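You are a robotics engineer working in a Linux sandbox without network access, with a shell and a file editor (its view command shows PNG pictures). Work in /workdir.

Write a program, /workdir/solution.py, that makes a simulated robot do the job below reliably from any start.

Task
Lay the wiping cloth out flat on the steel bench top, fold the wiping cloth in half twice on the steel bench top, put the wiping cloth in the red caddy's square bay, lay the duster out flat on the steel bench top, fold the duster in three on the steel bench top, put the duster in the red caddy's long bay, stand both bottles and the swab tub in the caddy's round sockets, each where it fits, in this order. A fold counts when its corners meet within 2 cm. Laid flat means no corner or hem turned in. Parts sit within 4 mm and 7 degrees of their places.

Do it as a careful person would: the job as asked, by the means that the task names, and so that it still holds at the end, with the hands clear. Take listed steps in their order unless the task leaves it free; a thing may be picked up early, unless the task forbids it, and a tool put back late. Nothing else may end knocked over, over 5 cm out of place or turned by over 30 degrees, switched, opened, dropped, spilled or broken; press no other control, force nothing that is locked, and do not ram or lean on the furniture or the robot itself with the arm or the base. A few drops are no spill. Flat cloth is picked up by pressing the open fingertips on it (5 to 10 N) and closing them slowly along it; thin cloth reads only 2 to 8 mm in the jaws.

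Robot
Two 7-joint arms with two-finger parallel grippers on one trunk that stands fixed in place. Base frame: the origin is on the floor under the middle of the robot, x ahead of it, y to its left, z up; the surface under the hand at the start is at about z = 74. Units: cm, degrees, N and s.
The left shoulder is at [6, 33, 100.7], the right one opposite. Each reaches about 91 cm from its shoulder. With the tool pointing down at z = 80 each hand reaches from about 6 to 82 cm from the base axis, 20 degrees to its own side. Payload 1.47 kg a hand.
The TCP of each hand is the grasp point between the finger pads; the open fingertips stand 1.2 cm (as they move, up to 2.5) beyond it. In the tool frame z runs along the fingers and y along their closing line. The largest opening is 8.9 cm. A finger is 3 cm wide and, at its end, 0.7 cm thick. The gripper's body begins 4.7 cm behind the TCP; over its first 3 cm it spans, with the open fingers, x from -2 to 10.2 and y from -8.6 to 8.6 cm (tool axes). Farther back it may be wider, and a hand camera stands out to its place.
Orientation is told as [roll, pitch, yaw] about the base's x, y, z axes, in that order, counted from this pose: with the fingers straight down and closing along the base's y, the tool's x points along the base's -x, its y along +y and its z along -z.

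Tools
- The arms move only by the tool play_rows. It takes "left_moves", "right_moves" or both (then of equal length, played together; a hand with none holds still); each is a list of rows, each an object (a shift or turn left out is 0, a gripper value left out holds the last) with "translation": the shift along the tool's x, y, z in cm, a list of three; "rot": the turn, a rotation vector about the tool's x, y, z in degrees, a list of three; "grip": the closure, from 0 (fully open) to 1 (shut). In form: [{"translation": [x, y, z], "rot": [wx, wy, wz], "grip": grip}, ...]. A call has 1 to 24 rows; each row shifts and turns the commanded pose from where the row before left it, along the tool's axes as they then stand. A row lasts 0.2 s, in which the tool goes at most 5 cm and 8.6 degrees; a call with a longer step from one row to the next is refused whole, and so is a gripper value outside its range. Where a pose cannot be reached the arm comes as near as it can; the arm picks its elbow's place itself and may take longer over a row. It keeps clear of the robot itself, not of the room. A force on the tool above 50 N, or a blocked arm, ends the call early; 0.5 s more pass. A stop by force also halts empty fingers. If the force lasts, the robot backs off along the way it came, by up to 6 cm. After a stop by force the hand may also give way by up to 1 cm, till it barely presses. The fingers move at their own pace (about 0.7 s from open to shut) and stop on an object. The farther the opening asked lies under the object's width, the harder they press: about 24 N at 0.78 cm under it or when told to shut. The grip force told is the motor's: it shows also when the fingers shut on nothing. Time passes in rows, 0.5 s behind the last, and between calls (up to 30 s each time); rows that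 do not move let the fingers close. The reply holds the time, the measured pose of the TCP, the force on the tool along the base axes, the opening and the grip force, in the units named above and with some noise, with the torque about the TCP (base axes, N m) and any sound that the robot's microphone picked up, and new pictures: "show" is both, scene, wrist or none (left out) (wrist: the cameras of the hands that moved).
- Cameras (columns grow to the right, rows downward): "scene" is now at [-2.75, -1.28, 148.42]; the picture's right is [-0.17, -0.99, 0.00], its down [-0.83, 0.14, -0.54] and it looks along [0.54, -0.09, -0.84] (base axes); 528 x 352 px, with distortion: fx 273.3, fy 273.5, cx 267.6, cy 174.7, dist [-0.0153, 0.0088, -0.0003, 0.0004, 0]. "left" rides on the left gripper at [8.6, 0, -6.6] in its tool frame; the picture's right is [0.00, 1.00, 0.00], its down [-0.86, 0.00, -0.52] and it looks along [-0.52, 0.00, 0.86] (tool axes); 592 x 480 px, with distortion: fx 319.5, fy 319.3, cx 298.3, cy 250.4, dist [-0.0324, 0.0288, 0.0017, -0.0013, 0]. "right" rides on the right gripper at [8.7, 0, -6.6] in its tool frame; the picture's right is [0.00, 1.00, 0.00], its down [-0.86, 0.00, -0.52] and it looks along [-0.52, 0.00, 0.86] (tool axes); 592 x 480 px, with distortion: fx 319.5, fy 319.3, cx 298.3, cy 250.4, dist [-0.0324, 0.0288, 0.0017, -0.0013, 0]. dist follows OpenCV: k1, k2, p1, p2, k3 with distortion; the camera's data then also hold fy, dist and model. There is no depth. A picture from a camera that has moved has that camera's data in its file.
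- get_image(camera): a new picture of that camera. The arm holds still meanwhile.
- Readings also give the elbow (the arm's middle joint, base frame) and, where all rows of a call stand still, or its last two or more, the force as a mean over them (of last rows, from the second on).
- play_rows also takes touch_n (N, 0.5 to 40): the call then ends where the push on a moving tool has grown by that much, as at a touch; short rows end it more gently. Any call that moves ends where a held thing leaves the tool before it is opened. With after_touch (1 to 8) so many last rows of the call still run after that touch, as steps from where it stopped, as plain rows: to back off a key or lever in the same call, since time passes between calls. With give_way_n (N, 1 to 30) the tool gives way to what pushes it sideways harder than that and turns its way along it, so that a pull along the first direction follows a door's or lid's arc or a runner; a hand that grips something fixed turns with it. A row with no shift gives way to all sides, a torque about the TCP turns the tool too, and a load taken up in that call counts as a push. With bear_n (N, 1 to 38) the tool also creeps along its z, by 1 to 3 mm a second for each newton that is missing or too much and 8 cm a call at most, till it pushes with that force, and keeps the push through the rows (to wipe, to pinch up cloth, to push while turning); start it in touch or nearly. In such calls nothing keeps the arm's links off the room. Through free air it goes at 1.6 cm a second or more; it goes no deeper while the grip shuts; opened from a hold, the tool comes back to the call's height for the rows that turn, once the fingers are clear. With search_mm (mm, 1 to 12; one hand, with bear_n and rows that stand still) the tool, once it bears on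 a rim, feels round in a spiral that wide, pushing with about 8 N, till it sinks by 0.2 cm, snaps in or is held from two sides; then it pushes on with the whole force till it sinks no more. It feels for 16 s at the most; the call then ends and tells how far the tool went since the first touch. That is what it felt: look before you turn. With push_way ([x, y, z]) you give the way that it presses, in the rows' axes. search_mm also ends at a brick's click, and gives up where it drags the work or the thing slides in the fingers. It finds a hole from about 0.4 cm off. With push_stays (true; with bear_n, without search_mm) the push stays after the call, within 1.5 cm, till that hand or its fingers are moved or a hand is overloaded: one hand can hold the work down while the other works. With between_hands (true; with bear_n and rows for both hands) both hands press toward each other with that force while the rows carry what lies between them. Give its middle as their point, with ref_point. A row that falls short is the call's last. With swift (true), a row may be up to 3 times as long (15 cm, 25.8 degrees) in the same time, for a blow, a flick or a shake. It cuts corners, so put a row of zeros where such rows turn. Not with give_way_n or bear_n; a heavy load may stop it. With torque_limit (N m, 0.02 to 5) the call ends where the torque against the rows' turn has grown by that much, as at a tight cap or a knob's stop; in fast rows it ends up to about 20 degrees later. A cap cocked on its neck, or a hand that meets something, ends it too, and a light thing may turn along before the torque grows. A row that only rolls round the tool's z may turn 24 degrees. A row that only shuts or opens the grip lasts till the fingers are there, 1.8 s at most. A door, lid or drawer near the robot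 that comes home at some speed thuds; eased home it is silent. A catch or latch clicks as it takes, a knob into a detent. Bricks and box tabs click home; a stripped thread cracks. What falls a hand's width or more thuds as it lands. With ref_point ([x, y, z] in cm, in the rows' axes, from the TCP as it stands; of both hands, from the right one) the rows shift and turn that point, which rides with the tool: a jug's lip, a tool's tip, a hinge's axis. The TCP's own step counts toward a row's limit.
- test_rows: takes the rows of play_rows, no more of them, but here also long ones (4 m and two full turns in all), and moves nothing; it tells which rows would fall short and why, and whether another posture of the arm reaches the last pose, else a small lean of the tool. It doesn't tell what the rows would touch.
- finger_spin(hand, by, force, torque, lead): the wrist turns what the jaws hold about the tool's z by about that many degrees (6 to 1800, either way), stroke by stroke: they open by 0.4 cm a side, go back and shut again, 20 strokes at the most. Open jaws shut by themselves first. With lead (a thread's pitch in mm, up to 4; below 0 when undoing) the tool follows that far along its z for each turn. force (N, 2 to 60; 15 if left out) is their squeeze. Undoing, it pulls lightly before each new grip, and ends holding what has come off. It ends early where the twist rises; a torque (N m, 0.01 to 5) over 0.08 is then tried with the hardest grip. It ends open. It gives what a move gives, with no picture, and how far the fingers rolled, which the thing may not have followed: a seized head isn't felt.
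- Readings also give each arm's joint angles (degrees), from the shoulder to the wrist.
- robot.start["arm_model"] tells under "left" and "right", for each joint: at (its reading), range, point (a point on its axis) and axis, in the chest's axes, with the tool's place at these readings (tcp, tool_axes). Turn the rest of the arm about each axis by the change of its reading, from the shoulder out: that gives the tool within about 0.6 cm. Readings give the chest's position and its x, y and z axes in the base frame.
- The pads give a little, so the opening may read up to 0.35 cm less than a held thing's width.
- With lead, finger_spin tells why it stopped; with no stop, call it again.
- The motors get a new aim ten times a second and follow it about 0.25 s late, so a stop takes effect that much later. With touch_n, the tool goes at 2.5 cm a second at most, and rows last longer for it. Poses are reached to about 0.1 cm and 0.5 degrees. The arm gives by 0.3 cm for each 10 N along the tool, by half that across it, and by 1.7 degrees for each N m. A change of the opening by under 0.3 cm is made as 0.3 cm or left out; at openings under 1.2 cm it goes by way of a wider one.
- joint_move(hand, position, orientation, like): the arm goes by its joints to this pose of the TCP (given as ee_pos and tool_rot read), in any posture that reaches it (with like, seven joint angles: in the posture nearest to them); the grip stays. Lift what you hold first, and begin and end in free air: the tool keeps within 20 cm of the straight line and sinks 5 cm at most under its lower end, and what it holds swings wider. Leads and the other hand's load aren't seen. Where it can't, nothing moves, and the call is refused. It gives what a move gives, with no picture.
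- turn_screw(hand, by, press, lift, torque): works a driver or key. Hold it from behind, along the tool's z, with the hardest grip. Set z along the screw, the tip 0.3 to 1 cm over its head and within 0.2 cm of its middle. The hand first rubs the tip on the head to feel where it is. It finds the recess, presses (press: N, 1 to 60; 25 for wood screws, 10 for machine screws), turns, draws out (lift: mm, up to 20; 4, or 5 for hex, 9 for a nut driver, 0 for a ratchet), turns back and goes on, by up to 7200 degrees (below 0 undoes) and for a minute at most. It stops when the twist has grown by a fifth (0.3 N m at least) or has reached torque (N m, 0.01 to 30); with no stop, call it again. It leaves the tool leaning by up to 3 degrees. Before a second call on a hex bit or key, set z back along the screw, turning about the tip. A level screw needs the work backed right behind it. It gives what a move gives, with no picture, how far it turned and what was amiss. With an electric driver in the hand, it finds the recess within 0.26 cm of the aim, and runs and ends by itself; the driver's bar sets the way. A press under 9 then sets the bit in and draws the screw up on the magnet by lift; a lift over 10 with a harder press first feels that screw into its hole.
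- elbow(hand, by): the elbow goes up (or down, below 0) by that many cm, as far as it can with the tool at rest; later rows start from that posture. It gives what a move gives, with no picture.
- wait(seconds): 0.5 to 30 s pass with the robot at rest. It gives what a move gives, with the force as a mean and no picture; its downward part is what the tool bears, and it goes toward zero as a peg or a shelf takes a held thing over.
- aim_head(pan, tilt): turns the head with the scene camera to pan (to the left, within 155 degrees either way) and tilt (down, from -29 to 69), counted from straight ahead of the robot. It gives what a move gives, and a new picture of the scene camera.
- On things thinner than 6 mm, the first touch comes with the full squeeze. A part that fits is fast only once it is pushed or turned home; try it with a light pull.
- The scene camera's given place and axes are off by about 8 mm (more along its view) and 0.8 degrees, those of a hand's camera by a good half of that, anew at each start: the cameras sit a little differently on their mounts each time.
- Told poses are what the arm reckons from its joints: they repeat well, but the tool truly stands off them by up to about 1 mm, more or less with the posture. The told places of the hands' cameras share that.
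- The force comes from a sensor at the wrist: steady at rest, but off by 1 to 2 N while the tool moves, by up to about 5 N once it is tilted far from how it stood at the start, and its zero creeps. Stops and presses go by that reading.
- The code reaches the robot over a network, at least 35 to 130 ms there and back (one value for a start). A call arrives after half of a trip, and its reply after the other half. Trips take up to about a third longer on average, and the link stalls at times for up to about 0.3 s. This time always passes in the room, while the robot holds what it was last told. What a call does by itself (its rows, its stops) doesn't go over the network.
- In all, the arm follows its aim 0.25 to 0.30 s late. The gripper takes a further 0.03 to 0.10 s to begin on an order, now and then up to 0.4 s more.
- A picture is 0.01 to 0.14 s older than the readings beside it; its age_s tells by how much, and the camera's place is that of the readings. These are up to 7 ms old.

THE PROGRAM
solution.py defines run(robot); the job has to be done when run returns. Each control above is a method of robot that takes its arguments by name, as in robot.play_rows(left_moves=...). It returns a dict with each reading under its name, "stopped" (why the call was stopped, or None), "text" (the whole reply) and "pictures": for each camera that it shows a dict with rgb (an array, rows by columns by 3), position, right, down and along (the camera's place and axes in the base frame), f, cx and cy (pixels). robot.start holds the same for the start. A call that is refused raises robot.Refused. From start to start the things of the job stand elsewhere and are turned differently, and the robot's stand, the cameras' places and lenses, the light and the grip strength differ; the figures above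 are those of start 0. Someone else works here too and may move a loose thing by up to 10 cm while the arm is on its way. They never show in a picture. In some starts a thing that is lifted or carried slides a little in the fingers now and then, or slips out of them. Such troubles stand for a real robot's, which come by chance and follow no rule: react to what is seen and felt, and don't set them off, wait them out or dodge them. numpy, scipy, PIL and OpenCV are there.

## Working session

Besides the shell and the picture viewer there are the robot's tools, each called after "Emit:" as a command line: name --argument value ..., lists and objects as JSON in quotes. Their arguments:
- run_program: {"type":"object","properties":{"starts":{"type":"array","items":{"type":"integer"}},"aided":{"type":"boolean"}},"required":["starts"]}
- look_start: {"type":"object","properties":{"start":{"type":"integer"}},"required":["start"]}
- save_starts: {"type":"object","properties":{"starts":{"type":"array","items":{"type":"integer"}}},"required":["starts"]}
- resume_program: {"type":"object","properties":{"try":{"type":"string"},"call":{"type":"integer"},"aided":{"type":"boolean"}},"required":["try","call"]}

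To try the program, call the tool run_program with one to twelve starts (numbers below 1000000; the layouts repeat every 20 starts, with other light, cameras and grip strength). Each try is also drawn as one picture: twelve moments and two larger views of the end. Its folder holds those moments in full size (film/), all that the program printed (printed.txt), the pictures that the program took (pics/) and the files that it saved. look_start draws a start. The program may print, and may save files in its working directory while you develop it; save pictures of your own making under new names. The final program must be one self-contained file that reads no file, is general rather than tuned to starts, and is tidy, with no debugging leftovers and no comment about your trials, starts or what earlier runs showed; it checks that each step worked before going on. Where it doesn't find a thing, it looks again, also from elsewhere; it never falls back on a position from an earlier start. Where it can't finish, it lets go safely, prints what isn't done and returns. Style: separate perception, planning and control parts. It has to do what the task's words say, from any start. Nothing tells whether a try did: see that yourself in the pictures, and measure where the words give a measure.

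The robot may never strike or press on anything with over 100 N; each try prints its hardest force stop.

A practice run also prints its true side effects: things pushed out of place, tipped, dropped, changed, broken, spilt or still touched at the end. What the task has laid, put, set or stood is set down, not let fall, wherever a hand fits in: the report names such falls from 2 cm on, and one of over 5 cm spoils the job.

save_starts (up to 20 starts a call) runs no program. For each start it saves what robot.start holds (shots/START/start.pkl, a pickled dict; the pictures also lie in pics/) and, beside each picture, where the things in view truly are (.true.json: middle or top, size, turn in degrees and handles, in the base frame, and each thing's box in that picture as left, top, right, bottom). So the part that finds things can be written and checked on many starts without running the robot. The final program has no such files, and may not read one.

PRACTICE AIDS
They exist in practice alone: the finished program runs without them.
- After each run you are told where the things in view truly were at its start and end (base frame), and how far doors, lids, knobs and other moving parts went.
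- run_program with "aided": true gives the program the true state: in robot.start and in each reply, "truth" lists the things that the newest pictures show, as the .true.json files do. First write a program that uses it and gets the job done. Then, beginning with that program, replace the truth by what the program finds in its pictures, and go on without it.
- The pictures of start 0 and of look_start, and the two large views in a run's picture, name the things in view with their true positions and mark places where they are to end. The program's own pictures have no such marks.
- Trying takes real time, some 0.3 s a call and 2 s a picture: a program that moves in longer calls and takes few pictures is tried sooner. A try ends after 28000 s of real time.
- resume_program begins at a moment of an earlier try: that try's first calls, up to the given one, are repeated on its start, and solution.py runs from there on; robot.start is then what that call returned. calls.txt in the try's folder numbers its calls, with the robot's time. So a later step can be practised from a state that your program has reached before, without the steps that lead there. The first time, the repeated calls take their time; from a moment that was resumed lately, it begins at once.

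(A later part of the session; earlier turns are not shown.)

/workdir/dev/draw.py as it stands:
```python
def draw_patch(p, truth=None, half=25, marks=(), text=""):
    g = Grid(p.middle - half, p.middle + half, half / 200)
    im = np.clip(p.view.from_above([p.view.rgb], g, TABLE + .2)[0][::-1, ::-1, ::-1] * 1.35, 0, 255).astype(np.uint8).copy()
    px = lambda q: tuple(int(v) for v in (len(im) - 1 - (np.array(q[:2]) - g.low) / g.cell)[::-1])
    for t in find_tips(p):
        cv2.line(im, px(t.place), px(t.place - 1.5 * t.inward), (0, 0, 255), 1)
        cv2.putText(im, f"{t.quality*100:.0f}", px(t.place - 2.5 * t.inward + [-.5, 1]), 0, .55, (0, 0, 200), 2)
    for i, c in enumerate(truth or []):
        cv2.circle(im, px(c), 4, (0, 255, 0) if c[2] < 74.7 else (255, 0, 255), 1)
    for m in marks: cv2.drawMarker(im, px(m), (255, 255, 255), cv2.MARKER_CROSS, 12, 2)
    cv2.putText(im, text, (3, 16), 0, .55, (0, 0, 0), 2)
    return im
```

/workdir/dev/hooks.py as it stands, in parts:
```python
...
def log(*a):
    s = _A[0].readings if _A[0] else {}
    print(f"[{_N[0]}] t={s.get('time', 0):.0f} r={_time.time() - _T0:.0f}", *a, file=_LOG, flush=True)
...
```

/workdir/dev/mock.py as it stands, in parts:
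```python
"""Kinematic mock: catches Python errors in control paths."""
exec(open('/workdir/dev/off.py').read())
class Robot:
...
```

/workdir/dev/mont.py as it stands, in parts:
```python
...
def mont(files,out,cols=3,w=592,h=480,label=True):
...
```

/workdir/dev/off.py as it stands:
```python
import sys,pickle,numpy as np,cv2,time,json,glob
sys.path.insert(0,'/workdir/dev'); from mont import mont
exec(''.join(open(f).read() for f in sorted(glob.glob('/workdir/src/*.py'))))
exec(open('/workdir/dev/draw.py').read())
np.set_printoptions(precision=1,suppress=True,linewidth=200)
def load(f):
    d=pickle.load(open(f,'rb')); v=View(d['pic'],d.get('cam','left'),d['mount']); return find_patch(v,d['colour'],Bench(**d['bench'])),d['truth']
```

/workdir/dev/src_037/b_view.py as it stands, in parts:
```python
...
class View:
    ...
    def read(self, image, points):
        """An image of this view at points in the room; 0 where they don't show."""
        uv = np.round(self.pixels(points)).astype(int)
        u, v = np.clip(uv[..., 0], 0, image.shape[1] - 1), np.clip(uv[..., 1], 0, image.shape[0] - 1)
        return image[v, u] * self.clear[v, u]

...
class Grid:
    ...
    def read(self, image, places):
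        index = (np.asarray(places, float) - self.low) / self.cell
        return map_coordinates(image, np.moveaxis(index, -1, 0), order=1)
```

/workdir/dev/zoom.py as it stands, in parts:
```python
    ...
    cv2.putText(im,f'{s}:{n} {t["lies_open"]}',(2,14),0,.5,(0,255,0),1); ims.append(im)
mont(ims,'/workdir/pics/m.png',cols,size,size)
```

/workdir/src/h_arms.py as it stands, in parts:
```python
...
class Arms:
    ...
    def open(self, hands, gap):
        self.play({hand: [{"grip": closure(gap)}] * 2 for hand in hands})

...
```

```bash
cd /workdir; cat dev/n9.py; for r in 031 032 033 034 035 036; do echo "#### $r"; for d in runs/${r}_start*; do awk -v d=${d#runs/} '/JUDGE.*across/{ if(p){print d, m, "|", o, "|", substr($0,index($0,"len"),80); p=0; o=""}; j=1} /lay_in_bay|MODE|mode|carry_|probe|apex|practise/{if(j){p=1; m=substr($0,index($0,"r=")+6,50)}} /pinched|flip/{if(p) o=o substr($0,index($0,"r=")+6,40)}' $d/log.txt; done; done | cut -c1-220
```

```text
REAL_LIMIT[0] = 2450
def snap(arms, cam, name):
    cv2.imwrite(f"dbg/{name}.png", arms.look(cam).rgb[..., ::-1].astype(np.uint8))
def dump(w):
    arms, place = w.arms, w.place
    patch = w.see()
    if place.caddy.gap(patch.outline).min() < 0.5: return
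    inner = patch.inner_places(3.0); spot = inner[np.argmin(np.hypot(*(inner - patch.middle).T))]
    grips = easiest_grips({"right": pinch_poses("right", spot, toward(0), 7.0)}); w.approach(grips, patch)
    arms.pinch(grips, 14.0, TABLE + 0.5); m = place.caddy.place(SQUARE_BAY.middle); yaw = arms.pose("right").yaw
    arms.follow([{"right": Pose(p, yaw)} for p in (at(spot, TABLE + 26), at(m, TABLE + 26), at(m, TABLE + 4))], step=3); arms.let_go(["right"], 6)
def flip_up(arms, grip, out, nip):
    """inner fingertip stays; the outer pad rises as it pushes"""
    arms._onto_cloth({"right": grip}, TABLE + 0.5); arms.play({"right": [{}] * 6}, bear_n=nip.force)
    p = arms.pose("right"); base = grip.lean + nip.tilt * out; path = []
    def inner_tip(pose):
        y = pose.axes[:, 1] * -np.sign(pose.axes[:2, 1] @ out); return pose.tip - fingers_short(pose.gap) * pose.axes[:, 2] + y * pose.gap / 2
    pin = inner_tip(p.but(gap=grip.gap))
    for gap, tilt in ((2.9, -6), (2.5, -6), (2.2, -1), (2.0, 6), (1.8, 13), (1.5, 18), (1.1, 16), (0.7, 10), (0.3, 4), (0, 0), (0, 0), (0, 0)):
        q = Pose(p.tip, p.yaw, base + tilt * out, gap); q.tip = q.tip + pin - inner_tip(q.but(gap=max(gap, 0.3))); path.append(q)
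    arms.play({"right": arms.rows("right", path)})
    arms.rise(["right"], 1.5); log("pinched", "(flip)", [arms.opening("right")]); return arms.hold_cloth(["right"])
def press_out(arms, way, floor):
    p = arms.pose("right"); arms.open(["right"], 3.2)
    arms.follow([{"right": q} for q in (p.raised_to(floor + 3.0), p.moved(0.7 * way).raised_to(floor + 3.0).but(gap=0.0), p.moved(0.7 * way).raised_to(floor + 3.0))], step=1.5)
    SNAP("r")
    arms.follow([{"right": p.moved(d * way).raised_to(floor + z)} for d, z in ((0.7, 2.2), (0.0, 1.6), (-0.8, 0.8))], step=0.5)
    arms.play({"right": [{}] * 6}, bear_n=6.0); arms.rise(["right"])
SNAP = lambda name: None
WAYS = {"flip": Nip(0.6, 3.4, 7.0, 1.7, 6.0), "press": Nip(1.6, 5.2, 9.0, 2.6, 4.0), "tips": Nip(1.6, 5.2, 9.0, 2.6, 4.0), "press0": Nip(1.0, 4.0, 8.0, 2.0, 6.0)}
def carry_duster(w, patch, mode, into_bay):
    global SNAP
    arms, place = w.arms, w.place; nip = WAYS[mode]; w.cloth = replace(w.cloth, lip=nip); log("LIP", mode, "bay" if into_bay else "bench")
    grips, out, hang = plan_stow(fit_quad(patch), w.cloth, place.caddy)
    if not w.approach(grips, patch): return
    ok = flip_up(arms, grips["right"], out, nip) if mode == "flip" else arms.pinch(grips, nip.force, TABLE + 0.5, dict.fromkeys(grips, -nip.shift * out))
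    snap(arms, "right", f"g{_N[0]}")
    if not ok: return arms.let_go(["right"], 3.0)
    if arms.opening("right") < 0.5: hang += 0.8
    held = arms.poses(grips); way = toward(place.caddy.turn + 180) if into_bay else toward(200)
    middle, swing = held["right"].xy, wrap(heading(way) - heading(out)); floor = CADDY_FLOOR if into_bay else TABLE
    if into_bay: w.whereabouts = place.caddy.place(w.cloth.bay.middle); path = path_into_bay(place.caddy, w.cloth, hang)
    else: path = drawing_path(place.centre + way * (hang - 13.4), way, hang, 4.0, TABLE + 0.2); w.whereabouts = place.centre
    w.carry([carried(held, at(middle - 0.3 * hang * out, TABLE + 0.6 * hang)), carried(held, at(middle - 0.7 * hang * out, path[0][2]))], step=1.5)
    w.carry([carried(held, path[0], swing)], step=2.0, turn=4); snap(arms, "scene", f"h{_N[0]}"); judge("hang", "duster")
    w.carry([carried(held, point, swing) for point in path[:1] * 4 + path[1:]], step=1.2)
    SNAP = lambda name: None
    if not into_bay:
        v = toward(110); arms.travel({"left": Pose(at(path[-1][:2] - 3 * way + 15 * v, TABLE + 6), 290, -40 * v, 8.9)})
        SNAP = lambda name: snap(arms, "left", f"s{_N[0]}{name}")
    SNAP("a")
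    if mode == "flip" and arms.opening("right") < 0.5: arms.let_go(["right"], 3.0)
    elif mode == "tips":
        arms._onto_cloth(arms.poses(["right"]), floor + 0.1)
        arms._bear(5.0, *({"right": (gaps, shift * way)} for gaps, shift in ((np.linspace(0, 4.0, 7)[1:], -2.0), ([4.0] * 3, -1.0), ([4.0] * 4, 3.0)))); arms.rise(["right"])
    else: press_out(arms, way, floor)
    SNAP("z"); return True
def practise(w, patch, modes):
    done = 0
    for k in range(4):
        moved = carry_duster(w, patch, modes[k % len(modes)], done == 1); done += bool(moved)
        patch = w.see(44.0); quad = fit_quad(patch); err = fold_error(quad, *w.cloth.folded)
        if done == 2: return w.is_in_bay(patch)
        if quad is None or err > 6: return
def main(robot):
    n = start_number() % 12
    arms = Arms(robot); _A[0] = arms; place = Workplace(arms); place.survey()
    containers = ContainerWork(arms, place); containers.clear_the_way()
    blue, w = WipingClothWork(arms, place, replace(WIPING_CLOTH, lip=(Nip(1.0, 4.0, 8.0, 2.0, 6.0), Nip(0.6, 3.8, 5.0, 1.9, 6.0))[n % 2])), DusterWork(arms, place, DUSTER)
    w.move_aside()
    try: blue.stow(blue.fold(*blue.lay_flat()))
    except Trouble: arms.empty_hands(); log("DUMP"); dump(blue)
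    modes = [("flip", "press"), ("press", "flip"), ("tips", "press0"), ("press0", "tips")][n % 4]
    for _ in range(2):
        try: practise(w, w.fold(*w.lay_flat()), modes); break
        except Setback: pass
    for c in CONTAINERS: containers.seat(c)
#### 031
#### 032
#### 033
#### 034
#### 035
#### 036
```

```bash
cd /workdir; grep -l "LIP" runs/*/log.txt | tr '\n' ' '; echo; for f in $(grep -l "LIP" runs/*/log.txt); do echo "== $f"; grep -E "LIP|JUDGE.*across|pinched" $f | awk '/JUDGE.*across|LIP/{print; p=/LIP/; next} p{print}' | sed -E 's/ t=[0-9]+ r=[0-9]+//' | cut -c1-130; done | head -150
```

```text
runs/032_start40/log.txt runs/032_start42/log.txt runs/032_start43/log.txt runs/032_start44/log.txt runs/032_start45/log.txt runs/032_start46/log.txt runs/032_start47/log.txt runs/032_start48/log.txt runs/032_start49/log.txt runs/032_start58/log.txt runs/033_start40/log.txt runs/033_start41/log.txt runs/033_start43/log.txt runs/033_start44/log.txt runs/033_start45/log.txt runs/033_start46/log.txt runs/033_start47/log.txt runs/033_start48/log.txt runs/033_start49/log.txt runs/033_start51/log.txt runs/036_start52/log.txt runs/036_start54/log.txt runs/036_start55/log.txt runs/036_start57/log.txt runs/036_start58/log.txt runs/036_start59/log.txt runs/036_start60/log.txt runs/036_start62/log.txt 
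== runs/032_start40/log.txt
[126] LIP Nip(inset=1.7, gap=5.0, force=14.0, shift=0.0, tilt=3.0) bench
[134] pinched (14.0,) [0.99, 0.44]
[146] LIP Nip(inset=0.6, gap=3.6, force=12.0, shift=0.6, tilt=8.0) bench
[154] pinched (12.0,) [0.4, 0.44]
[166] LIP Nip(inset=1.0, gap=4.0, force=8.0, shift=2.0, tilt=6.0) bay
[174] pinched (8.0,) [0.55, 0.4]
== runs/032_start42/log.txt
[139] LIP Nip(inset=1.0, gap=4.0, force=8.0, shift=2.0, tilt=6.0) bench
[147] pinched (8.0,) [0.65, 0.61]
[159] LIP Nip(inset=1.7, gap=5.0, force=14.0, shift=0.0, tilt=3.0) bay
[167] pinched (14.0,) [0.83, 0.65]
== runs/032_start43/log.txt
[265] LIP Nip(inset=1.7, gap=5.0, force=14.0, shift=0.0, tilt=3.0) bench
[274] pinched (14.0,) [0.48, 0.48]
[287] LIP Nip(inset=0.6, gap=3.6, force=12.0, shift=0.6, tilt=8.0) bay
[295] pinched (12.0,) [1.12, 0.41]
== runs/032_start44/log.txt
[135] LIP Nip(inset=0.6, gap=3.6, force=12.0, shift=0.6, tilt=8.0) bench
[144] pinched (8.0,) [0.23, 0.28]
[165] pinched (8.0,) [0.23, 0.21]
[212] pinched (8.0,) [0.23, 0.23]
[231] pinched (17.0,) [0.37, 0.21]
[248] pinched (20.0,) [0.37, 0.32]
[259] LIP Nip(inset=0.6, gap=3.6, force=12.0, shift=0.6, tilt=8.0) bench
[267] pinched (12.0,) [0.23, 0.32]
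[280] LIP Nip(inset=1.0, gap=4.0, force=8.0, shift=2.0, tilt=6.0) bay
[288] pinched (8.0,) [0.23, 0.37]
== runs/032_start45/log.txt
[160] LIP Nip(inset=1.0, gap=4.0, force=8.0, shift=2.0, tilt=6.0) bench
[167] pinched (8.0,) [0.56, 0.45]
[179] LIP Nip(inset=1.7, gap=5.0, force=14.0, shift=0.0, tilt=3.0) bench
[187] pinched (14.0,) [0.39, 0.31]
[199] LIP Nip(inset=0.6, gap=3.6, force=12.0, shift=0.6, tilt=8.0) bay
[206] pinched (12.0,) [0.31, 0.25]
== runs/032_start46/log.txt
[172] LIP Nip(inset=1.7, gap=5.0, force=14.0, shift=0.0, tilt=3.0) bench
[180] pinched (14.0,) [0.44, 0.44]
[192] LIP Nip(inset=0.6, gap=3.6, force=12.0, shift=0.6, tilt=8.0) bench
[200] pinched (12.0,) [0.52, 0.16]
[212] LIP Nip(inset=1.0, gap=4.0, force=8.0, shift=2.0, tilt=6.0) bay
[219] pinched (8.0,) [0.44, 0.2]
== runs/032_start47/log.txt
[112] LIP Nip(inset=0.6, gap=3.6, force=12.0, shift=0.6, tilt=8.0) bench
[121] pinched (12.0,) [0.55, 0.44]
[133] LIP Nip(inset=1.0, gap=4.0, force=8.0, shift=2.0, tilt=6.0) bench
[140] pinched (8.0,) [1.04, 0.44]
[152] LIP Nip(inset=1.7, gap=5.0, force=14.0, shift=0.0, tilt=3.0) bay
[159] pinched (14.0,) [0.29, 0.76]
== runs/032_start48/log.txt
[167] LIP Nip(inset=1.0, gap=4.0, force=8.0, shift=2.0, tilt=6.0) bench
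== runs/032_start49/log.txt
[171] LIP Nip(inset=1.7, gap=5.0, force=14.0, shift=0.0, tilt=3.0) bench
[180] pinched (14.0,) [0.4, 0.61]
[192] LIP Nip(inset=0.6, gap=3.6, force=12.0, shift=0.6, tilt=8.0) bay
[200] pinched (12.0,) [0.32, 0.44]
== runs/032_start58/log.txt
[206] LIP Nip(inset=1.7, gap=5.0, force=14.0, shift=0.0, tilt=3.0) bench
[213] pinched (14.0,) [0.4, 1.06]
[225] LIP Nip(inset=0.6, gap=3.6, force=12.0, shift=0.6, tilt=8.0) bench
[233] pinched (12.0,) [0.26, 0.33]
[245] LIP Nip(inset=1.0, gap=4.0, force=8.0, shift=2.0, tilt=6.0) bay
[253] pinched (8.0,) [0.23, 0.4]
== runs/033_start40/log.txt
[138] LIP edge 5.4 bench
[146] pinched (10.0,) [0.33]
[166] LIP apex 5.6 bay
[175] pinched (10.0,) [0.35]
== runs/033_start41/log.txt
[144] LIP apex 5.6 bench
[152] pinched (10.0,) [0.39]
[173] LIP edge 3.4 bay
[182] pinched (9.0,) [0.2]
== runs/033_start43/log.txt
[162] LIP edge 5.4 bench
[170] pinched (10.0,) [0.31]
[190] LIP apex 5.6 bench
[197] LIP edge 3.4 bay
[201] pinched (9.0,) [0.0]
== runs/033_start44/log.txt
[128] LIP apex 5.6 bench
[136] pinched (10.0,) [0.48]
[157] LIP edge 3.4 bench
[164] pinched (9.0,) [0.0]
[169] LIP edge 5.4 bay
[175] pinched (10.0,) [0.44]
== runs/033_start45/log.txt
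[185] LIP edge 3.4 bench
[193] pinched (9.0,) [0.0]
[210] LIP edge 5.4 bench
[219] pinched (10.0,) [0.67]
[227] LIP apex 5.6 bay
[233] pinched (10.0,) [0.39]
== runs/033_start46/log.txt
[319] LIP edge 5.4 bench
[326] pinched (10.0,) [0.32]
[346] LIP apex 5.6 bench
[353] LIP edge 3.4 bay
[357] pinched (9.0,) [0.0]
== runs/033_start47/log.txt
[323] LIP apex 5.6 bench
[333] pinched (10.0,) [0.36]
[354] LIP edge 3.4 bench
[362] pinched (9.0,) [0.21]
== runs/033_start48/log.txt
[140] LIP edge 3.4 bench
[147] pinched (9.0,) [0.19]
== runs/033_start49/log.txt
[175] LIP edge 5.4 bench
[183] pinched (10.0,) [0.32]
[203] LIP apex 5.6 bay
[213] pinched (10.0,) [0.4]
== runs/033_start51/log.txt
[175] LIP edge 3.4 bench
[183] pinched (9.0,) [0.2]
[203] LIP edge 5.4 bay
[212] pinched (10.0,) [0.32]
== runs/036_start52/log.txt
[351] JUDGE 0.93 len 25.6 26.0 across [9.1 9.5] along [0.2 0.6] z [1.5 1.7 0.3 1. ]
[351] LIP flip bench
[358] pinched (flip) [0.37]
[362] JUDGE hang len 26.4 25.7 across [0.7 1.3] along [9.5 8.1] z [ 4.7 30.9 28.3  2.7]
[375] JUDGE 3.03 len 25.4 25.9 across [9.9 9.2] along [0.5 1. ] z [0.7 2.1 0.7 1. ]
[375] LIP press bay
[382] pinched (9.0,) [0.31]
[387] JUDGE hang len 25.0 25.6 across [2.  0.3] along [8.4 8.5] z [ 7.9 32.8 31.1  5.6]
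[398] JUDGE 4.25 len 10.3 17.7 across [8.8 2.5] along [-0.1  7.6] z [1.3 1.6 0.6 0.6]
== runs/036_start54/log.txt
[262] JUDGE 0.73 len 25.5 26.3 across [8.3 7.5] along [-0.1  0.8] z [0.1 1.2 0.3 0.1]
[262] LIP tips bench
[269] pinched (9.0,) [0.61]
[273] JUDGE hang len 23.6 23.4 across [6.1 1. ] along [-5. -6.] z [26.6  3.2  2.1 25.4]
[286] JUDGE 2.90 len 22.1 21.2 across [8.3 4.8] along [-0.2 -1.2] z [0.5 0.2 0.3 0.1]
[286] LIP press0 bay
[293] pinched (8.0,) [0.51]
[298] JUDGE hang len 23.2 23.2 across [4.1 1.7] along [-6.6 -6. ] z [28.   5.   4.2 27.2]
[309] JUDGE 2.30 len 15.7 24.4 across [8.6 3.6] along [-8.1  0.8] z [2.4 1.3 1.2 0.5]
== runs/036_start55/log.txt
[300] JUDGE 0.95 len 25.2 26.3 across [8.2 9.7] along [0.2 1.3] z [0.6 1.6 0.1 0.7]
[300] LIP press0 bench
[306] pinched (8.0,) [0.29]
[310] JUDGE hang len 26.1 25.6 across [2.2 2.4] along [7.9 7.6] z [ 4.1 30.1 26.6  1.1]
[326] JUDGE 3.47 len 24.8 20.1 across [8.6 9. ] along [5.  0.4] z [0.3 2.1 0.1 1. ]
[326] LIP tips bay
[333] pinched (9.0,) [0.4]
[338] JUDGE hang len 25.1 20.6 across [4.7 5.3] along [8.2 5.1] z [ 9.1 32.4 25.7  6.1]
[347] JUDGE 3.01 len 25.6 12.7 across [3.8 7.2] along [ 6.3 -6.6] z [3.3 1.6 0.5 1.3]
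== runs/036_start57/log.txt
[277] JUDGE 2.67 len 26.2 24.6 across [10.8 11.5] along [-0.1 -1.7] z [1.2 0.1 0.5 0.7]
[358] JUDGE 0.95 len 26.3 25.8 across [9.7 7.8] along [0.7 0.2] z [1.  0.7 1.4 0.1]
```

```bash
cd /workdir; ls runs/036_start*/dbg/h*.png runs/036_start*/dbg/g*.png runs/033_start*/dbg/h*.png 2>/dev/null | tr '\n' ' '; grep -h "JUDGE hang" -B2 runs/036_start*/log.txt | grep -E "hang|pinched|LIP" | cut -c1-150; python3 - <<'E'
exec(open('/workdir/dev/off.py').read())
import glob
ims=[]
for f in sorted(glob.glob('runs/036_start*/dbg/h*.png')):
    im=cv2.imread(f); hsv=cv2.cvtColor(im,cv2.COLOR_BGR2HSV); m=(hsv[...,0]>15)&(hsv[...,0]<35)&(hsv[...,1]>120)&(hsv[...,2]>50)
    ys,xs=np.nonzero(m); cx,cy=int(np.median(xs)),int(np.median(ys)); im=cv2.copyMakeBorder(im,80,80,80,80,0)[cy+10:cy+150,cx+10:cx+150]
    im=cv2.resize(im,(300,300),interpolation=cv2.INTER_CUBIC); cv2.putText(im,f.split('start')[1],(2,14),0,.5,(0,255,0),1); ims.append(im)
mont(ims,'/workdir/pics/m.png',6,300,300)
E
```

```text
runs/036_start52/dbg/g358.png runs/036_start52/dbg/g382.png runs/036_start52/dbg/h361.png runs/036_start52/dbg/h386.png runs/036_start54/dbg/g269.png runs/036_start54/dbg/g293.png runs/036_start54/dbg/h272.png runs/036_start54/dbg/h297.png runs/036_start55/dbg/g306.png runs/036_start55/dbg/g333.png runs/036_start55/dbg/h309.png runs/036_start55/dbg/h337.png runs/036_start57/dbg/g365.png runs/036_start57/dbg/g392.png runs/036_start57/dbg/h368.png runs/036_start57/dbg/h396.png runs/036_start58/dbg/g420.png runs/036_start58/dbg/g443.png runs/036_start58/dbg/h423.png runs/036_start58/dbg/h447.png runs/036_start59/dbg/g544.png runs/036_start59/dbg/h547.png runs/036_start60/dbg/g387.png runs/036_start60/dbg/g410.png runs/036_start60/dbg/h390.png runs/036_start60/dbg/h414.png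 runs/036_start62/dbg/g325.png runs/036_start62/dbg/g349.png runs/036_start62/dbg/h328.png runs/036_start62/dbg/h353.png [351] t=741 r=1504 LIP flip bench
[358] t=755 r=1532 pinched (flip) [0.37]
[362] t=763 r=1564 JUDGE hang len 26.4 25.7 across [0.7 1.3] along [9.5 8.1] z [ 4.7 30.9 28.3  2.7]
[375] t=790 r=1637 LIP press bay
[382] t=802 r=1657 pinched (9.0,) [0.31]
[387] t=815 r=1711 JUDGE hang len 25.0 25.6 across [2.  0.3] along [8.4 8.5] z [ 7.9 32.8 31.1  5.6]
[262] t=546 r=1504 LIP tips bench
[269] t=559 r=1536 pinched (9.0,) [0.61]
[273] t=566 r=1568 JUDGE hang len 23.6 23.4 across [6.1 1. ] along [-5. -6.] z [26.6  3.2  2.1 25.4]
[286] t=592 r=1645 LIP press0 bay
[293] t=605 r=1675 pinched (8.0,) [0.51]
[298] t=617 r=1730 JUDGE hang len 23.2 23.2 across [4.1 1.7] along [-6.6 -6. ] z [28.   5.   4.2 27.2]
[300] t=659 r=1498 LIP press0 bench
[306] t=670 r=1519 pinched (8.0,) [0.29]
[310] t=677 r=1545 JUDGE hang len 26.1 25.6 across [2.2 2.4] along [7.9 7.6] z [ 4.1 30.1 26.6  1.1]
[326] t=707 r=1615 LIP tips bay
[333] t=721 r=1644 pinched (9.0,) [0.4]
[338] t=733 r=1707 JUDGE hang len 25.1 20.6 across [4.7 5.3] along [8.2 5.1] z [ 9.1 32.4 25.7  6.1]
[358] t=701 r=1658 LIP press bench
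[365] t=714 r=1693 pinched (9.0,) [0.86]
[369] t=721 r=1726 JUDGE hang len 23.8 26.4 across [7.5 4.5] along [4.8 5. ] z [25.3  1.7  2.4 28.6]
[385] t=748 r=1792 LIP flip bay
[392] t=762 r=1822 pinched (flip) [0.29]
[397] t=774 r=1861 JUDGE hang len 23.9 26.1 across [0.8 6.4] along [10.3  1.7] z [26.7  4.6  6.5 32.4]
[413] t=908 r=1895 LIP tips bench
[420] t=920 r=1926 pinched (9.0,) [0.82]
[424] t=927 r=1958 JUDGE hang len 26.6 22.6 across [2.5 4.1] along [7.1 7.1] z [ 2.2 28.4 24.3  2.1]
[437] t=953 r=2036 LIP press0 bay
[443] t=965 r=2058 pinched (8.0,) [0.26]
[448] t=979 r=2113 JUDGE hang len 26.3 21.5 across [7.  0.1] along [2.2 8.2] z [ 6.3 32.4 25.6  5.5]
[538] t=1113 r=2363 LIP press0 bench
[544] t=1123 r=2382 pinched (8.0,) [0.26]
[548] t=1130 r=2398 JUDGE hang len 26.3 23.7 across [2.5 4.2] along [5.2 7.8] z [ 3.  28.8 24.1  1.6]
[380] t=789 r=1888 LIP flip bench
[387] t=803 r=1921 pinched (flip) [0.27]
[391] t=810 r=1951 JUDGE hang len 25.4 25.8 across [5.8 7.6] along [6.6 2.1] z [ 3.6 28.8 28.3  2.5]
[403] t=835 r=2023 LIP press bay
[410] t=848 r=2049 pinched (9.0,) [0.36]
[415] t=861 r=2107 JUDGE hang len 25.0 23.5 across [0.3 5.8] along [-5.4 -4. ] z [ 6.4 31.2 29.2  6. ]
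[317] t=688 r=1601 LIP tips bench
[325] t=704 r=1626 pinched (9.0,) [0.64]
[329] t=711 r=1651 JUDGE hang len 24.1 22.6 across [3.9 6. ] along [7.6 4. ] z [ 4.7 27.5 23.9  2. ]
[342] t=738 r=1724 LIP press0 bay
[349] t=752 r=1756 pinched (8.0,) [0.48]
[354] t=764 r=1798 JUDGE hang len 25.8 20.7 across [6.8 5.4] along [-0.1  3.9] z [ 6.8 31.9 23.6  4.3]
```

View /workdir/pics/m.png

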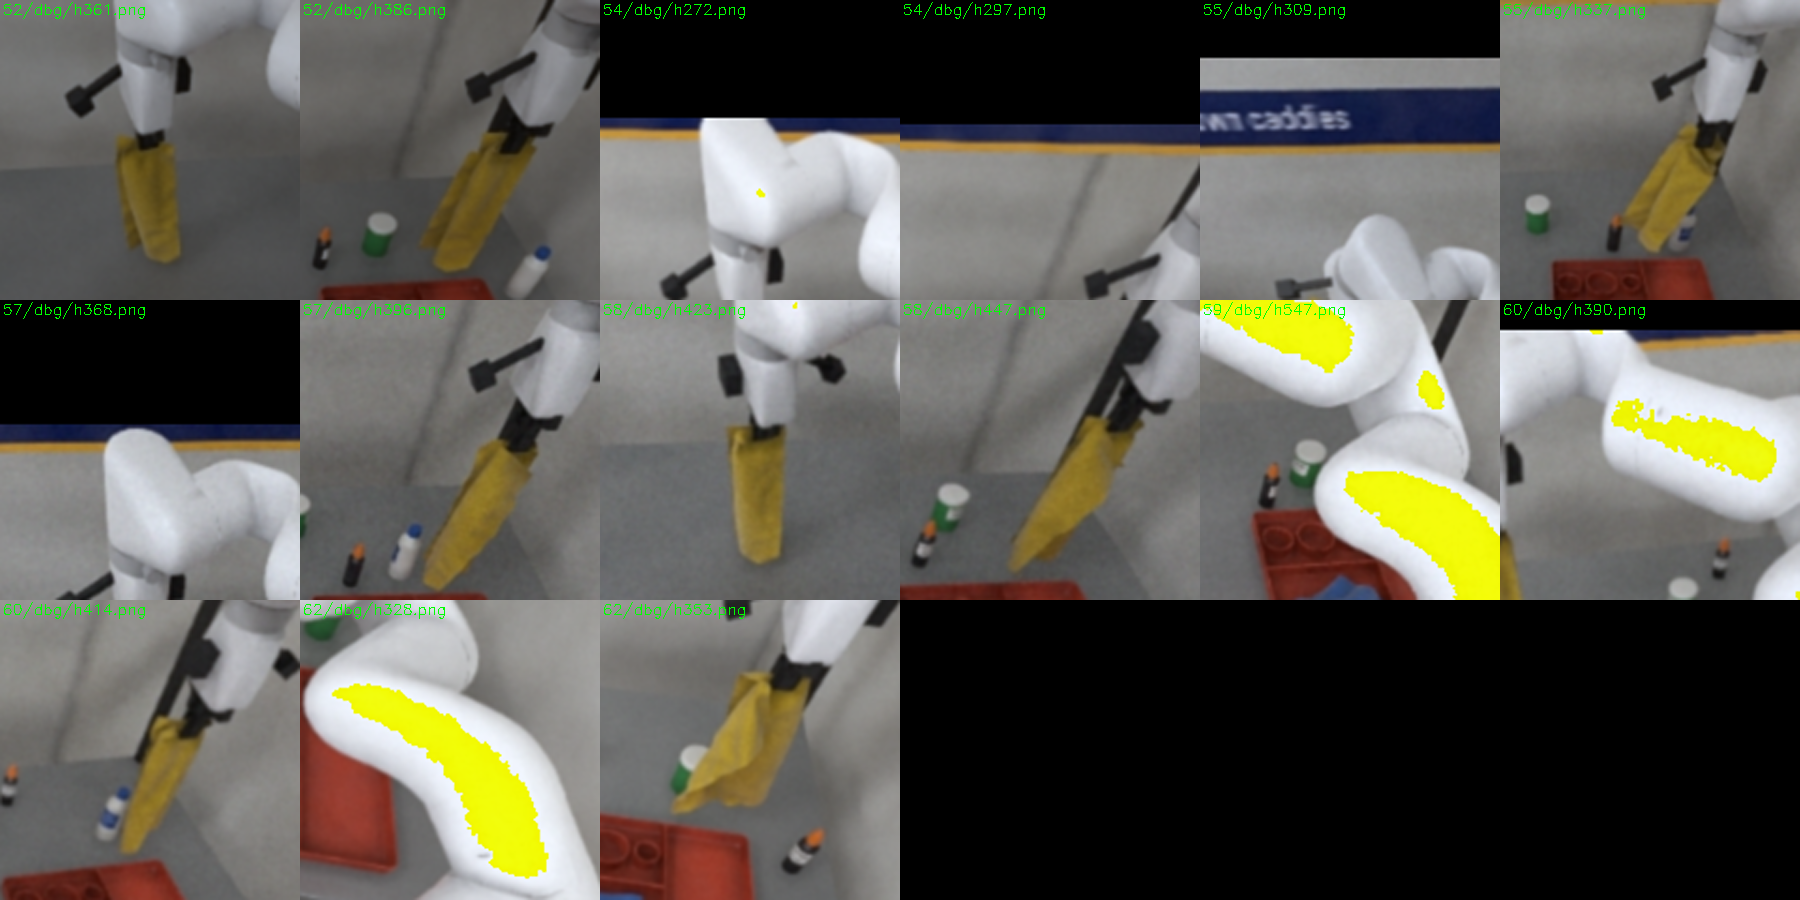

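```bash
cd /workdir; cat dev/n10.py; grep -n "def spread_by_hem" -A26 dev/src_037/j_cloth.py; grep -n "HEM_NIP\b" dev/src_037/g_clothplan.py; grep -n "def plan_hem_grips" -A16 dev/src_037/g_clothplan.py; grep -h "pinched hem" runs/037_start*/log.txt | sed -E 's/.*pinched hem//' | tr '\n' ' '
```

```text
REAL_LIMIT[0] = 1500
def snap(arms, cam, name):
    cv2.imwrite(f"dbg/{name}.png", arms.look(cam).rgb[..., ::-1].astype(np.uint8))
_H = [0]; _HANG = [0]
def _lifted(s, r, grips, *a, **k):
    log("pinched", "hem", [s.opening(h) for h in grips]); _H[0] += 1
    if _H[0] <= 2 or not r or len(grips) == 1: snap(s, "right", f"g{_N[0]}")
_after(Arms, "lift_hem", _lifted); _before(ClothWork, "spread_by_hem")
def _carried(s, r, wp, **k):
    if k.get("step") == 2.4 and _HANG[0] > 0:
        _HANG[0] -= 1; snap(s.arms, "scene", f"h{_N[0]}"); t = truth(s.cloth.name)
        if t: log("HANG", np.array(t["own_corners"]) - np.mean([p.tip for p in s.arms.poses().values()], axis=0) @ np.eye(3) if 0 else str((np.array(t["own_corners"]) - np.mean([p.tip for p in s.arms.poses().values()], axis=0)) @ Rotation.from_euler("z", 20, degrees=True).as_matrix()).replace("\n", ""))
_after(ClothWork, "carry", _carried)
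def best_hem(w, patch, quad):
    for worth, k in sorted(((c[0], k) for k, c in enumerate(spread_choices(patch, quad, w.cloth))), reverse=True):
        plan = plan_hem_grips(quad, k)
        if plan: return plan
def main(robot):
    global HEM_TURN
    n = start_number() % 12
    tested = HEM_TURN
    late = ((2.9, None), (2.4, None), (2.0, None), (1.8, 1), (1.65, 7), (1.45, 13), (1.2, 17), (0.9, 15), (0.6, 9), (0.3, 4), (0, 0))
    arms = Arms(robot); _A[0] = arms; place = Workplace(arms); place.survey()
    containers = ContainerWork(arms, place); containers.clear_the_way()
    blue, duster = WipingClothWork(arms, place, WIPING_CLOTH), DusterWork(arms, place, DUSTER)
    w, other = (blue, duster) if n % 3 == 0 else (duster, blue)
    other.move_aside()
    ops = ["hem", "corner", "hem", "corner", "hem"]; peeled = False; count = 0
    for k in range(16):
        patch = w.see(); quad = fit_quad(patch); share = patch.area / w.cloth.side ** 2
        with contextlib.suppress(Setback):
            if quad is not None and share > 0.8:
                if not ops or arms.readings["time"] > 400: break
                op = ops.pop(0); plan = best_hem(w, patch, quad); _HANG[0] = int(len(ops) >= 3)
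                if op == "hem" and plan:
                    count += 1; HEM_TURN = late if (n + count) % 2 else tested; log("TURN", "late" if HEM_TURN is late else "tested")
                    if w.approach(plan[0], patch): w.spread_by_hem(*plan)
                else: w.released = []; w.open_further(patch, quad, False)
            elif 0.38 < share < 0.56 and not peeled and peeling_stroke(patch): w.push(patch, *peeling_stroke(patch), 2.5); peeled = True
            else: w.open_further(patch, quad, False); peeled = False
    HEM_TURN = tested; _HANG[0] = 0
    w.put_away()
206:    def spread_by_hem(self, grips, out):
207-        """Take the open cloth by a hem, so that it hangs straight, and lay it down again."""
208-        arms, hang = self.arms, self.cloth.side - 2.0
209-        if not arms.lift_hem(grips, out, HEM_NIP):
210-            return arms.let_go(HANDS, 3.0)
211-        held, swing = arms.poses(), wrap(LAY_HEADING - heading(out), 0, 180)
212-        middle, way = np.mean([pose.xy for pose in held.values()], axis=0), toward(heading(out) + swing)
213-        self.carry([carried(held, at(middle - 0.3 * hang * out, TABLE + 0.6 * hang))], step=2.0)
214-        self.draw_out(lambda point: carried(held, point, swing), way, hang)
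215-        arms.sweep_free(HANDS, 3.5 * way)
216-
217-    def shake_loose(self, patch, choice):
218-        """Lift the top layer alone near a tip, so that folds fall out, and lay the cloth down again."""
219-        tips = find_tips(patch)
220-        for tip in tips[choice % max(len(tips), 1):] + tips:
221-            grips = easiest_grips({"left": pinch_poses("left", tip.place + 4.0 * tip.inward, tip.inward, 4.0)})
222-            if grips:
223-                if self.approach(grips, patch):
224-                    if self.arms.pinch(grips, 7.0, TABLE + 0.5):
225-                        self.arms.rise(["left"], 28.0)
226-                    self.put_down(["left"])
227-                return
228-        self.slide_to(patch, self.place.centre + [1, 0])
229-
230-    def fetch(self, patch):
231-        """Take the cloth out of or off the caddy and lay it on the free bench top."""
232-        arms, caddy = self.arms, self.place.caddy
27:HEM_NIP = Nip(0.6, 3.4, 7.0, tilt=3.0)
236:    grips = easiest_grips({hand: edge_poses(hand, spot, out, HEM_NIP) for hand, spot in spots.items()},
230:def plan_hem_grips(quad, k):
231-    """Grips near both ends of a quad's side, and the way out over that side. None where they are out of reach."""
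232-    first, second = quad.corners[k], quad.corners[(k + 1) % 4]
233-    line = unit(second - first)
234-    spots, out = by_side(first + 2.4 * line, second - 2.4 * line), -across(line)
235-    swing = wrap(LAY_HEADING - heading(out), 0, 180)
236-    grips = easiest_grips({hand: edge_poses(hand, spot, out, HEM_NIP) for hand, spot in spots.items()},
237-                          lambda hand, pose: pose.but(yaw=pose.yaw + swing))
238-    return (grips, out) if grips and abs(swing) < 50 else None
239-
240-
241-def fold_line(quad, share, way):
242-    """The line across a quad at a share of its sides that run nearest to `way`.
243-
244-    Returns its two ends, the way that those sides truly run, and their length."""
245-    options = []
246-    for k in range(4):
 [0.0, 0.03]  [0.17, 0.2]  [0.25, 0.25]  [0.24, 0.19]  [0.11, 0.19]  [0.19, 0.19]  [0.2, 0.08]  [0.0, 0.12]  [0.2, 0.23]  [0.23, 0.2]  [0.2]  [0.2, 0.2]  [0.2, 0.2]  [0.0, 0.21]  [0.21, 0.21]  [0.21, 0.21]  [0.17, 0.0]  [0.2, 0.17]  [0.2, 0.2]  [0.2, 0.2]  [0.08, 0.27]  [0.2, 0.16]  [0.23, 0.23]  [0.31]  [0.2, 0.0] 
```

```bash
cd /workdir; python3 dev/spreads.py 036,037,038 yellow 2>&1 | grep -i flip | head -50; python3 -c "import mujoco" 2>&1 | tail -1; nproc; head -c 1500 runs/038_start79/calls.txt
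```

```text
53:288 FLIP s26 c0:0.8/0.2>1.1/1.2 c3:0.2/0.1>1.6/1.3 | c1:3.2/0.1>2.5/1.6 c2:0.6/0.8>0.2/0.1
55:249 FLIP s26 c3:0.4/0.1>1.7/0.9 c0:0.6/0.1>0.5/0.4 | c2:3.5/0.1>0.4/0.2 c1:4.2/0.1>3.0/1.2
56:558 FLIP s21 c2:1.1/0.1>0.4/0.8 c3:1.1/0.2>2.0/0.6 | c0:0.2/0.3>3.1/0.1 c1:1.2/0.1>2.1/0.1
57:231 FLIP s26 c2:  -    >0.7/0.1 c3:  -    >0.5/0.4 | c1:  -    >2.2/1.9 c0:  -    >0.9/0.8
58:327 FLIP s26 c0:0.4/0.1>0.3/0.7 c3:0.2/0.1>1.9/1.8 | c1:1.2/0.1>0.7/1.2 c2:9.3/0.1>0.2/0.1
59:495 FLIP s26 c0:0.2/0.1>1.2/0.1 c3:0.4/0.1>1.4/1.4 | c1:0.4/0.1>0.6/1.1 c2:0.5/2.1>0.6/0.1
60:322 FLIP s26 c0:0.4/0.1>0.9/0.2 c3:0.3/0.1>2.7/1.6 | c1:3.1/0.1>2.7/1.2 c2:1.3/1.3>0.5/0.1
61:351 FLIP s24 c3:1.5/0.3>2.0/0.1 c2:0.7/0.6>2.7/0.5 | c0:0.2/0.3>0.5/0.1 c1:0.3/0.7>1.5/0.6
61:465 FLIP s21 c2:0.1/0.2>4.7/2.6 c3:1.8/0.1>3.7/0.2 | c1:4.7/0.1>4.4/1.8 c0:0.8/0.6>0.4/0.1
61:577 FLIP s22 c3:1.7/0.1>3.2/0.3 c2:0.5/0.8>1.8/2.7 | c0:3.3/0.1>0.3/0.4 c1:2.5/0.9>3.2/2.4
63:338 FLIP s22 c3:6.7/0.1>0.7/2.0 c0:0.2/0.8>0.2/0.1 | c2:0.6/0.1>2.7/1.9 c1:3.4/0.1>2.8/1.0
63:388 FLIP s23 c1:1.7/1.7>0.8/0.8 c2:0.5/0.9>2.6/0.4 | c0:0.5/0.1>0.9/0.7 c3:0.8/1.9>2.1/0.9
63:500 FLIP s22 c2:0.2/0.3>4.7/0.8 c1:1.3/1.9>3.0/2.3 | c3:1.9/0.1>1.9/1.1 c0:0.9/0.1>0.9/0.9
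63:544 FLIP s25 c3:0.8/1.1>1.7/0.1 c0:0.4/0.8>1.6/0.1 | c2:1.3/0.1>1.6/1.5 c1:0.9/0.1>1.2/1.5
65:260 FLIP s26 c3:3.1/0.6>3.7/0.3 c0:0.2/0.6>0.1/0.1 | c2:0.4/1.0>1.0/0.1 c1:3.5/0.1>2.9/1.6
65:335 FLIP s26 c1:1.0/1.6>0.7/0.1 c2:0.1/0.1>4.5/0.1 | c0:0.2/0.1>0.6/0.6 c3:2.5/2.1>3.1/0.1
65:383 FLIP s19 c3:2.3/0.1>2.4/0.1 c0:0.2/0.6>2.7/0.4 | c1:0.5/0.1>2.4/0.3 c2:1.1/0.2>0.8/1.5
67:259 FLIP s26 c0:0.3/0.1>0.3/0.5 c1:3.1/0.2>2.7/1.7 | c3:0.7/0.1>2.2/1.4 c2:0.5/0.1>1.3/1.3
68:264 FLIP s24 c1:3.0/0.7>3.1/0.4 c2:1.2/1.0>0.3/0.1 | c0:0.3/0.1>1.3/0.7 c3:2.8/0.1>6.1/0.2
68:330 FLIP s23 c2:0.3/0.1>0.7/0.7 c3:3.0/0.8>3.2/0.4 | c0:0.2/0.4>2.4/2.8 c1:2.2/2.2>3.6/1.4
68:481 FLIP s25 c3:2.1/1.8>2.0/0.1 c2:0.3/0.3>1.3/0.1 | c0:2.0/0.5>0.3/0.5 c1:2.6/1.9>2.5/0.1
73:255 FLIP s26 c1:3.3/0.2>3.6/0.9 c2:0.1/0.6>0.2/0.1 | c0:0.5/0.7>0.7/0.1 c3:0.7/1.0>2.0/0.5
73:393 FLIP s22 c1:4.0/0.2>3.8/0.6 c2:0.2/0.5>3.9/3.2 | c3:1.4/0.1>1.5/0.1 c0:2.0/0.1>0.4/0.4
73:447 FLIP s21 c0:0.3/0.1>1.5/1.2 c3:0.1/0.1>2.3/0.8 | c2:0.2/0.1>2.3/0.1 c1:4.2/0.8>3.7/0.8
73:495 FLIP s22 c0:0.6/1.0>1.0/1.2 c3:1.0/1.0>1.3/0.8 | c1:4.3/0.3>4.8/0.3 c2:2.1/0.1>2.1/0.1
74:257 FLIP s26 c0:0.4/0.4>1.1/1.2 c3:0.5/0.6>1.3/0.7 | c1:2.4/0.4>1.5/2.0 c2:2.0/0.1>1.1/1.4
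76:205 FLIP s26 c1:0.9/0.1>0.4/0.6 c0:0.2/0.2>0.6/0.3 | c2:0.8/0.4>1.3/0.1 c3:0.6/0.1>1.9/1.5
76:262 FLIP s26 c3:0.9/0.5>2.4/1.4 c0:0.5/0.2>0.2/0.2 | c2:0.8/0.1>0.4/0.9 c1:2.2/0.6>1.5/0.1
76:400 FLIP s21 c3:1.3/0.8>3.6/1.1 c0:0.2/0.1>4.3/2.4 | c2:0.7/0.1>0.4/0.4 c1:3.9/0.1>2.0/1.4
76:454 FLIP s25 c1:0.7/0.4>1.3/0.1 c0:0.7/0.1>0.9/0.5 | c2:1.6/0.1>1.1/0.8 c3:3.5/0.1>2.7/1.1
76:584 FLIP s26 c2:0.5/0.1>1.1/0.1 c3:2.7/0.1>2.3/0.1 | c1:2.1/0.8>1.9/0.8 c0:0.5/0.2>0.5/0.1
77:167 FLIP s26 c1:0.9/0.1>1.6/1.6 c0:0.1/0.1>0.8/1.2 | c3:1.4/0.1>1.6/0.9 c2:3.4/0.1>0.7/0.3
80:146 FLIP s25 c0:0.8/0.1>0.1/0.5 c3:9.7/0.6>5.7/0.1 | c1:0.2/0.1>1.6/1.5 c2:0.7/0.3>0.9/0.1
80:203 FLIP s26 c1:0.4/0.8>2.0/0.6 c2:0.5/0.1>0.5/0.1 | c0:0.3/0.5>0.3/0.1 c3:5.6/0.1>2.8/3.0
81:139 FLIP s26 c1:4.5/0.2>3.5/2.4 c0:0.2/0.1>0.1/0.4 | c2:0.6/0.8>0.2/0.1 c3:0.4/0.1>1.3/1.6
83:216 FLIP s21 c3:0.9/0.1>1.1/1.4 c0:0.4/0.2>0.5/0.5 | c1:2.5/0.2>3.7/0.3 c2:2.7/0.1>3.3/0.7
83:278 FLIP s22 c2:0.2/0.1>3.8/1.9 c1:0.4/0.2>2.7/1.0 | c3:1.9/0.8>1.1/0.6 c0:0.9/0.4>0.7/0.1
83:527 FLIP s26 c1:0.4/0.1>2.7/1.9 c2:0.1/0.5>0.5/0.3 | c0:1.4/0.1>1.2/1.4 c3:1.4/0.2>1.4/0.9
85:206 FLIP s22 c0:0.7/0.8>0.6/1.7 c3:0.5/0.1>2.2/0.3 | c1:2.3/0.7>3.2/1.0 c2:4.7/0.1>0.4/0.1
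85:263 FLIP s21 c1:1.2/1.0>3.3/1.5 c2:1.0/0.1>1.1/2.2 | c0:1.0/0.5>1.1/0.1 c3:2.1/0.9>1.6/0.6
85:534 FLIP s25 c1:0.6/0.1>2.1/1.0 c0:0.5/0.1>0.9/1.1 | c2:0.1/0.7>0.2/0.1 c3:2.4/0.1>2.1/1.1
2
1 3.2 s play_rows
2 3.2 s get_image
3 8.1 s joint_move
4 9.6 s play_rows
5 9.6 s get_image
6 12.6 s joint_move
7 13.9 s play_rows
8 14.0 s get_image
9 15.7 s play_rows
10 15.7 s get_image
11 17.4 s play_rows
12 17.4 s get_image
13 20.4 s joint_move
14 21.4 s play_rows
15 21.4 s get_image
16 24.4 s joint_move
17 25.9 s play_rows
18 29.4 s joint_move
19 33.0 s play_rows
20 33.0 s get_image
21 35.5 s joint_move
22 36.5 s play_rows
23 36.5 s get_image
24 40.2 s play_rows
25 40.3 s get_image
26 41.3 s play_rows
27 43.9 s play_rows
28 45.2 s play_rows
29 46.4 s play_rows
30 50.9 s play_rows
31 51.0 s get_image
32 52.0 s play_rows
33 55.3 s play_rows
34 56.5 s play_rows
35 58.0 s play_rows
36 59.9 s play_rows
37 59.9 s get_image
38 60.9 s play_rows
39 64.5 s play_rows
40 65.9 s play_rows
41 67.1 s play_rows
42 68.6 s play_rows
43 68.7 s get_image
44 69.5 s play_rows
45 72.7 s play_rows
46 73.9 s play_rows
47 75.5 s play_rows
48 75.5 s get_image
49 78.5 s play_rows
50 78.5 s get_image
51 81.9 s joint_move
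52 83.9 s play_rows
53 84.0 s get_image
54 85.2 s play_rows
55 90.6 s play_rows
56 92.0 s play_rows
57 93.1 s play_rows
58 96.4 s joint_move
59 98.2 s play_rows
60 98.3 s get_image
61 101.9 s joint_move
62 104.0 s play_rows
63 104.1 s get_image
64 105.4 s play_rows
65 109.0 s play_rows
66 110.3 s play_rows
67 111.4 s play_rows
68 114.9 s joint_move
69 116.7 s play_rows
70 116.7 s get_image
71 116.9 s get_image
72 118.7 s play_rows
73 118.8 s get_image
74 122.0 s joint_move
75 124.4 
```

```bash
cd /workdir; python3 - <<'E'
exec(open('/workdir/dev/off.py').read())
import glob
ims=[]
for f in sorted(glob.glob('runs/037_start*/dbg/g*.png')):
    s=f.split('start')[1].split('/')[0]; n=f.split('/g')[-1][:-4]
    o=[l for l in open(f'runs/037_start{s}/log.txt') if 'pinched hem' in l and abs(int(l[1:l.index(']')])-int(n))<2]
    im=cv2.resize(cv2.imread(f)[190:350,220:380],(250,250),interpolation=cv2.INTER_CUBIC); cv2.putText(im,f'{s}:{n} '+(o[0].split('hem')[1].strip() if o else ''),(2,14),0,.5,(0,255,0),1); ims.append(im)
mont(ims,'/workdir/pics/m.png',7,250,250)
E
```

```text
(no output)
```

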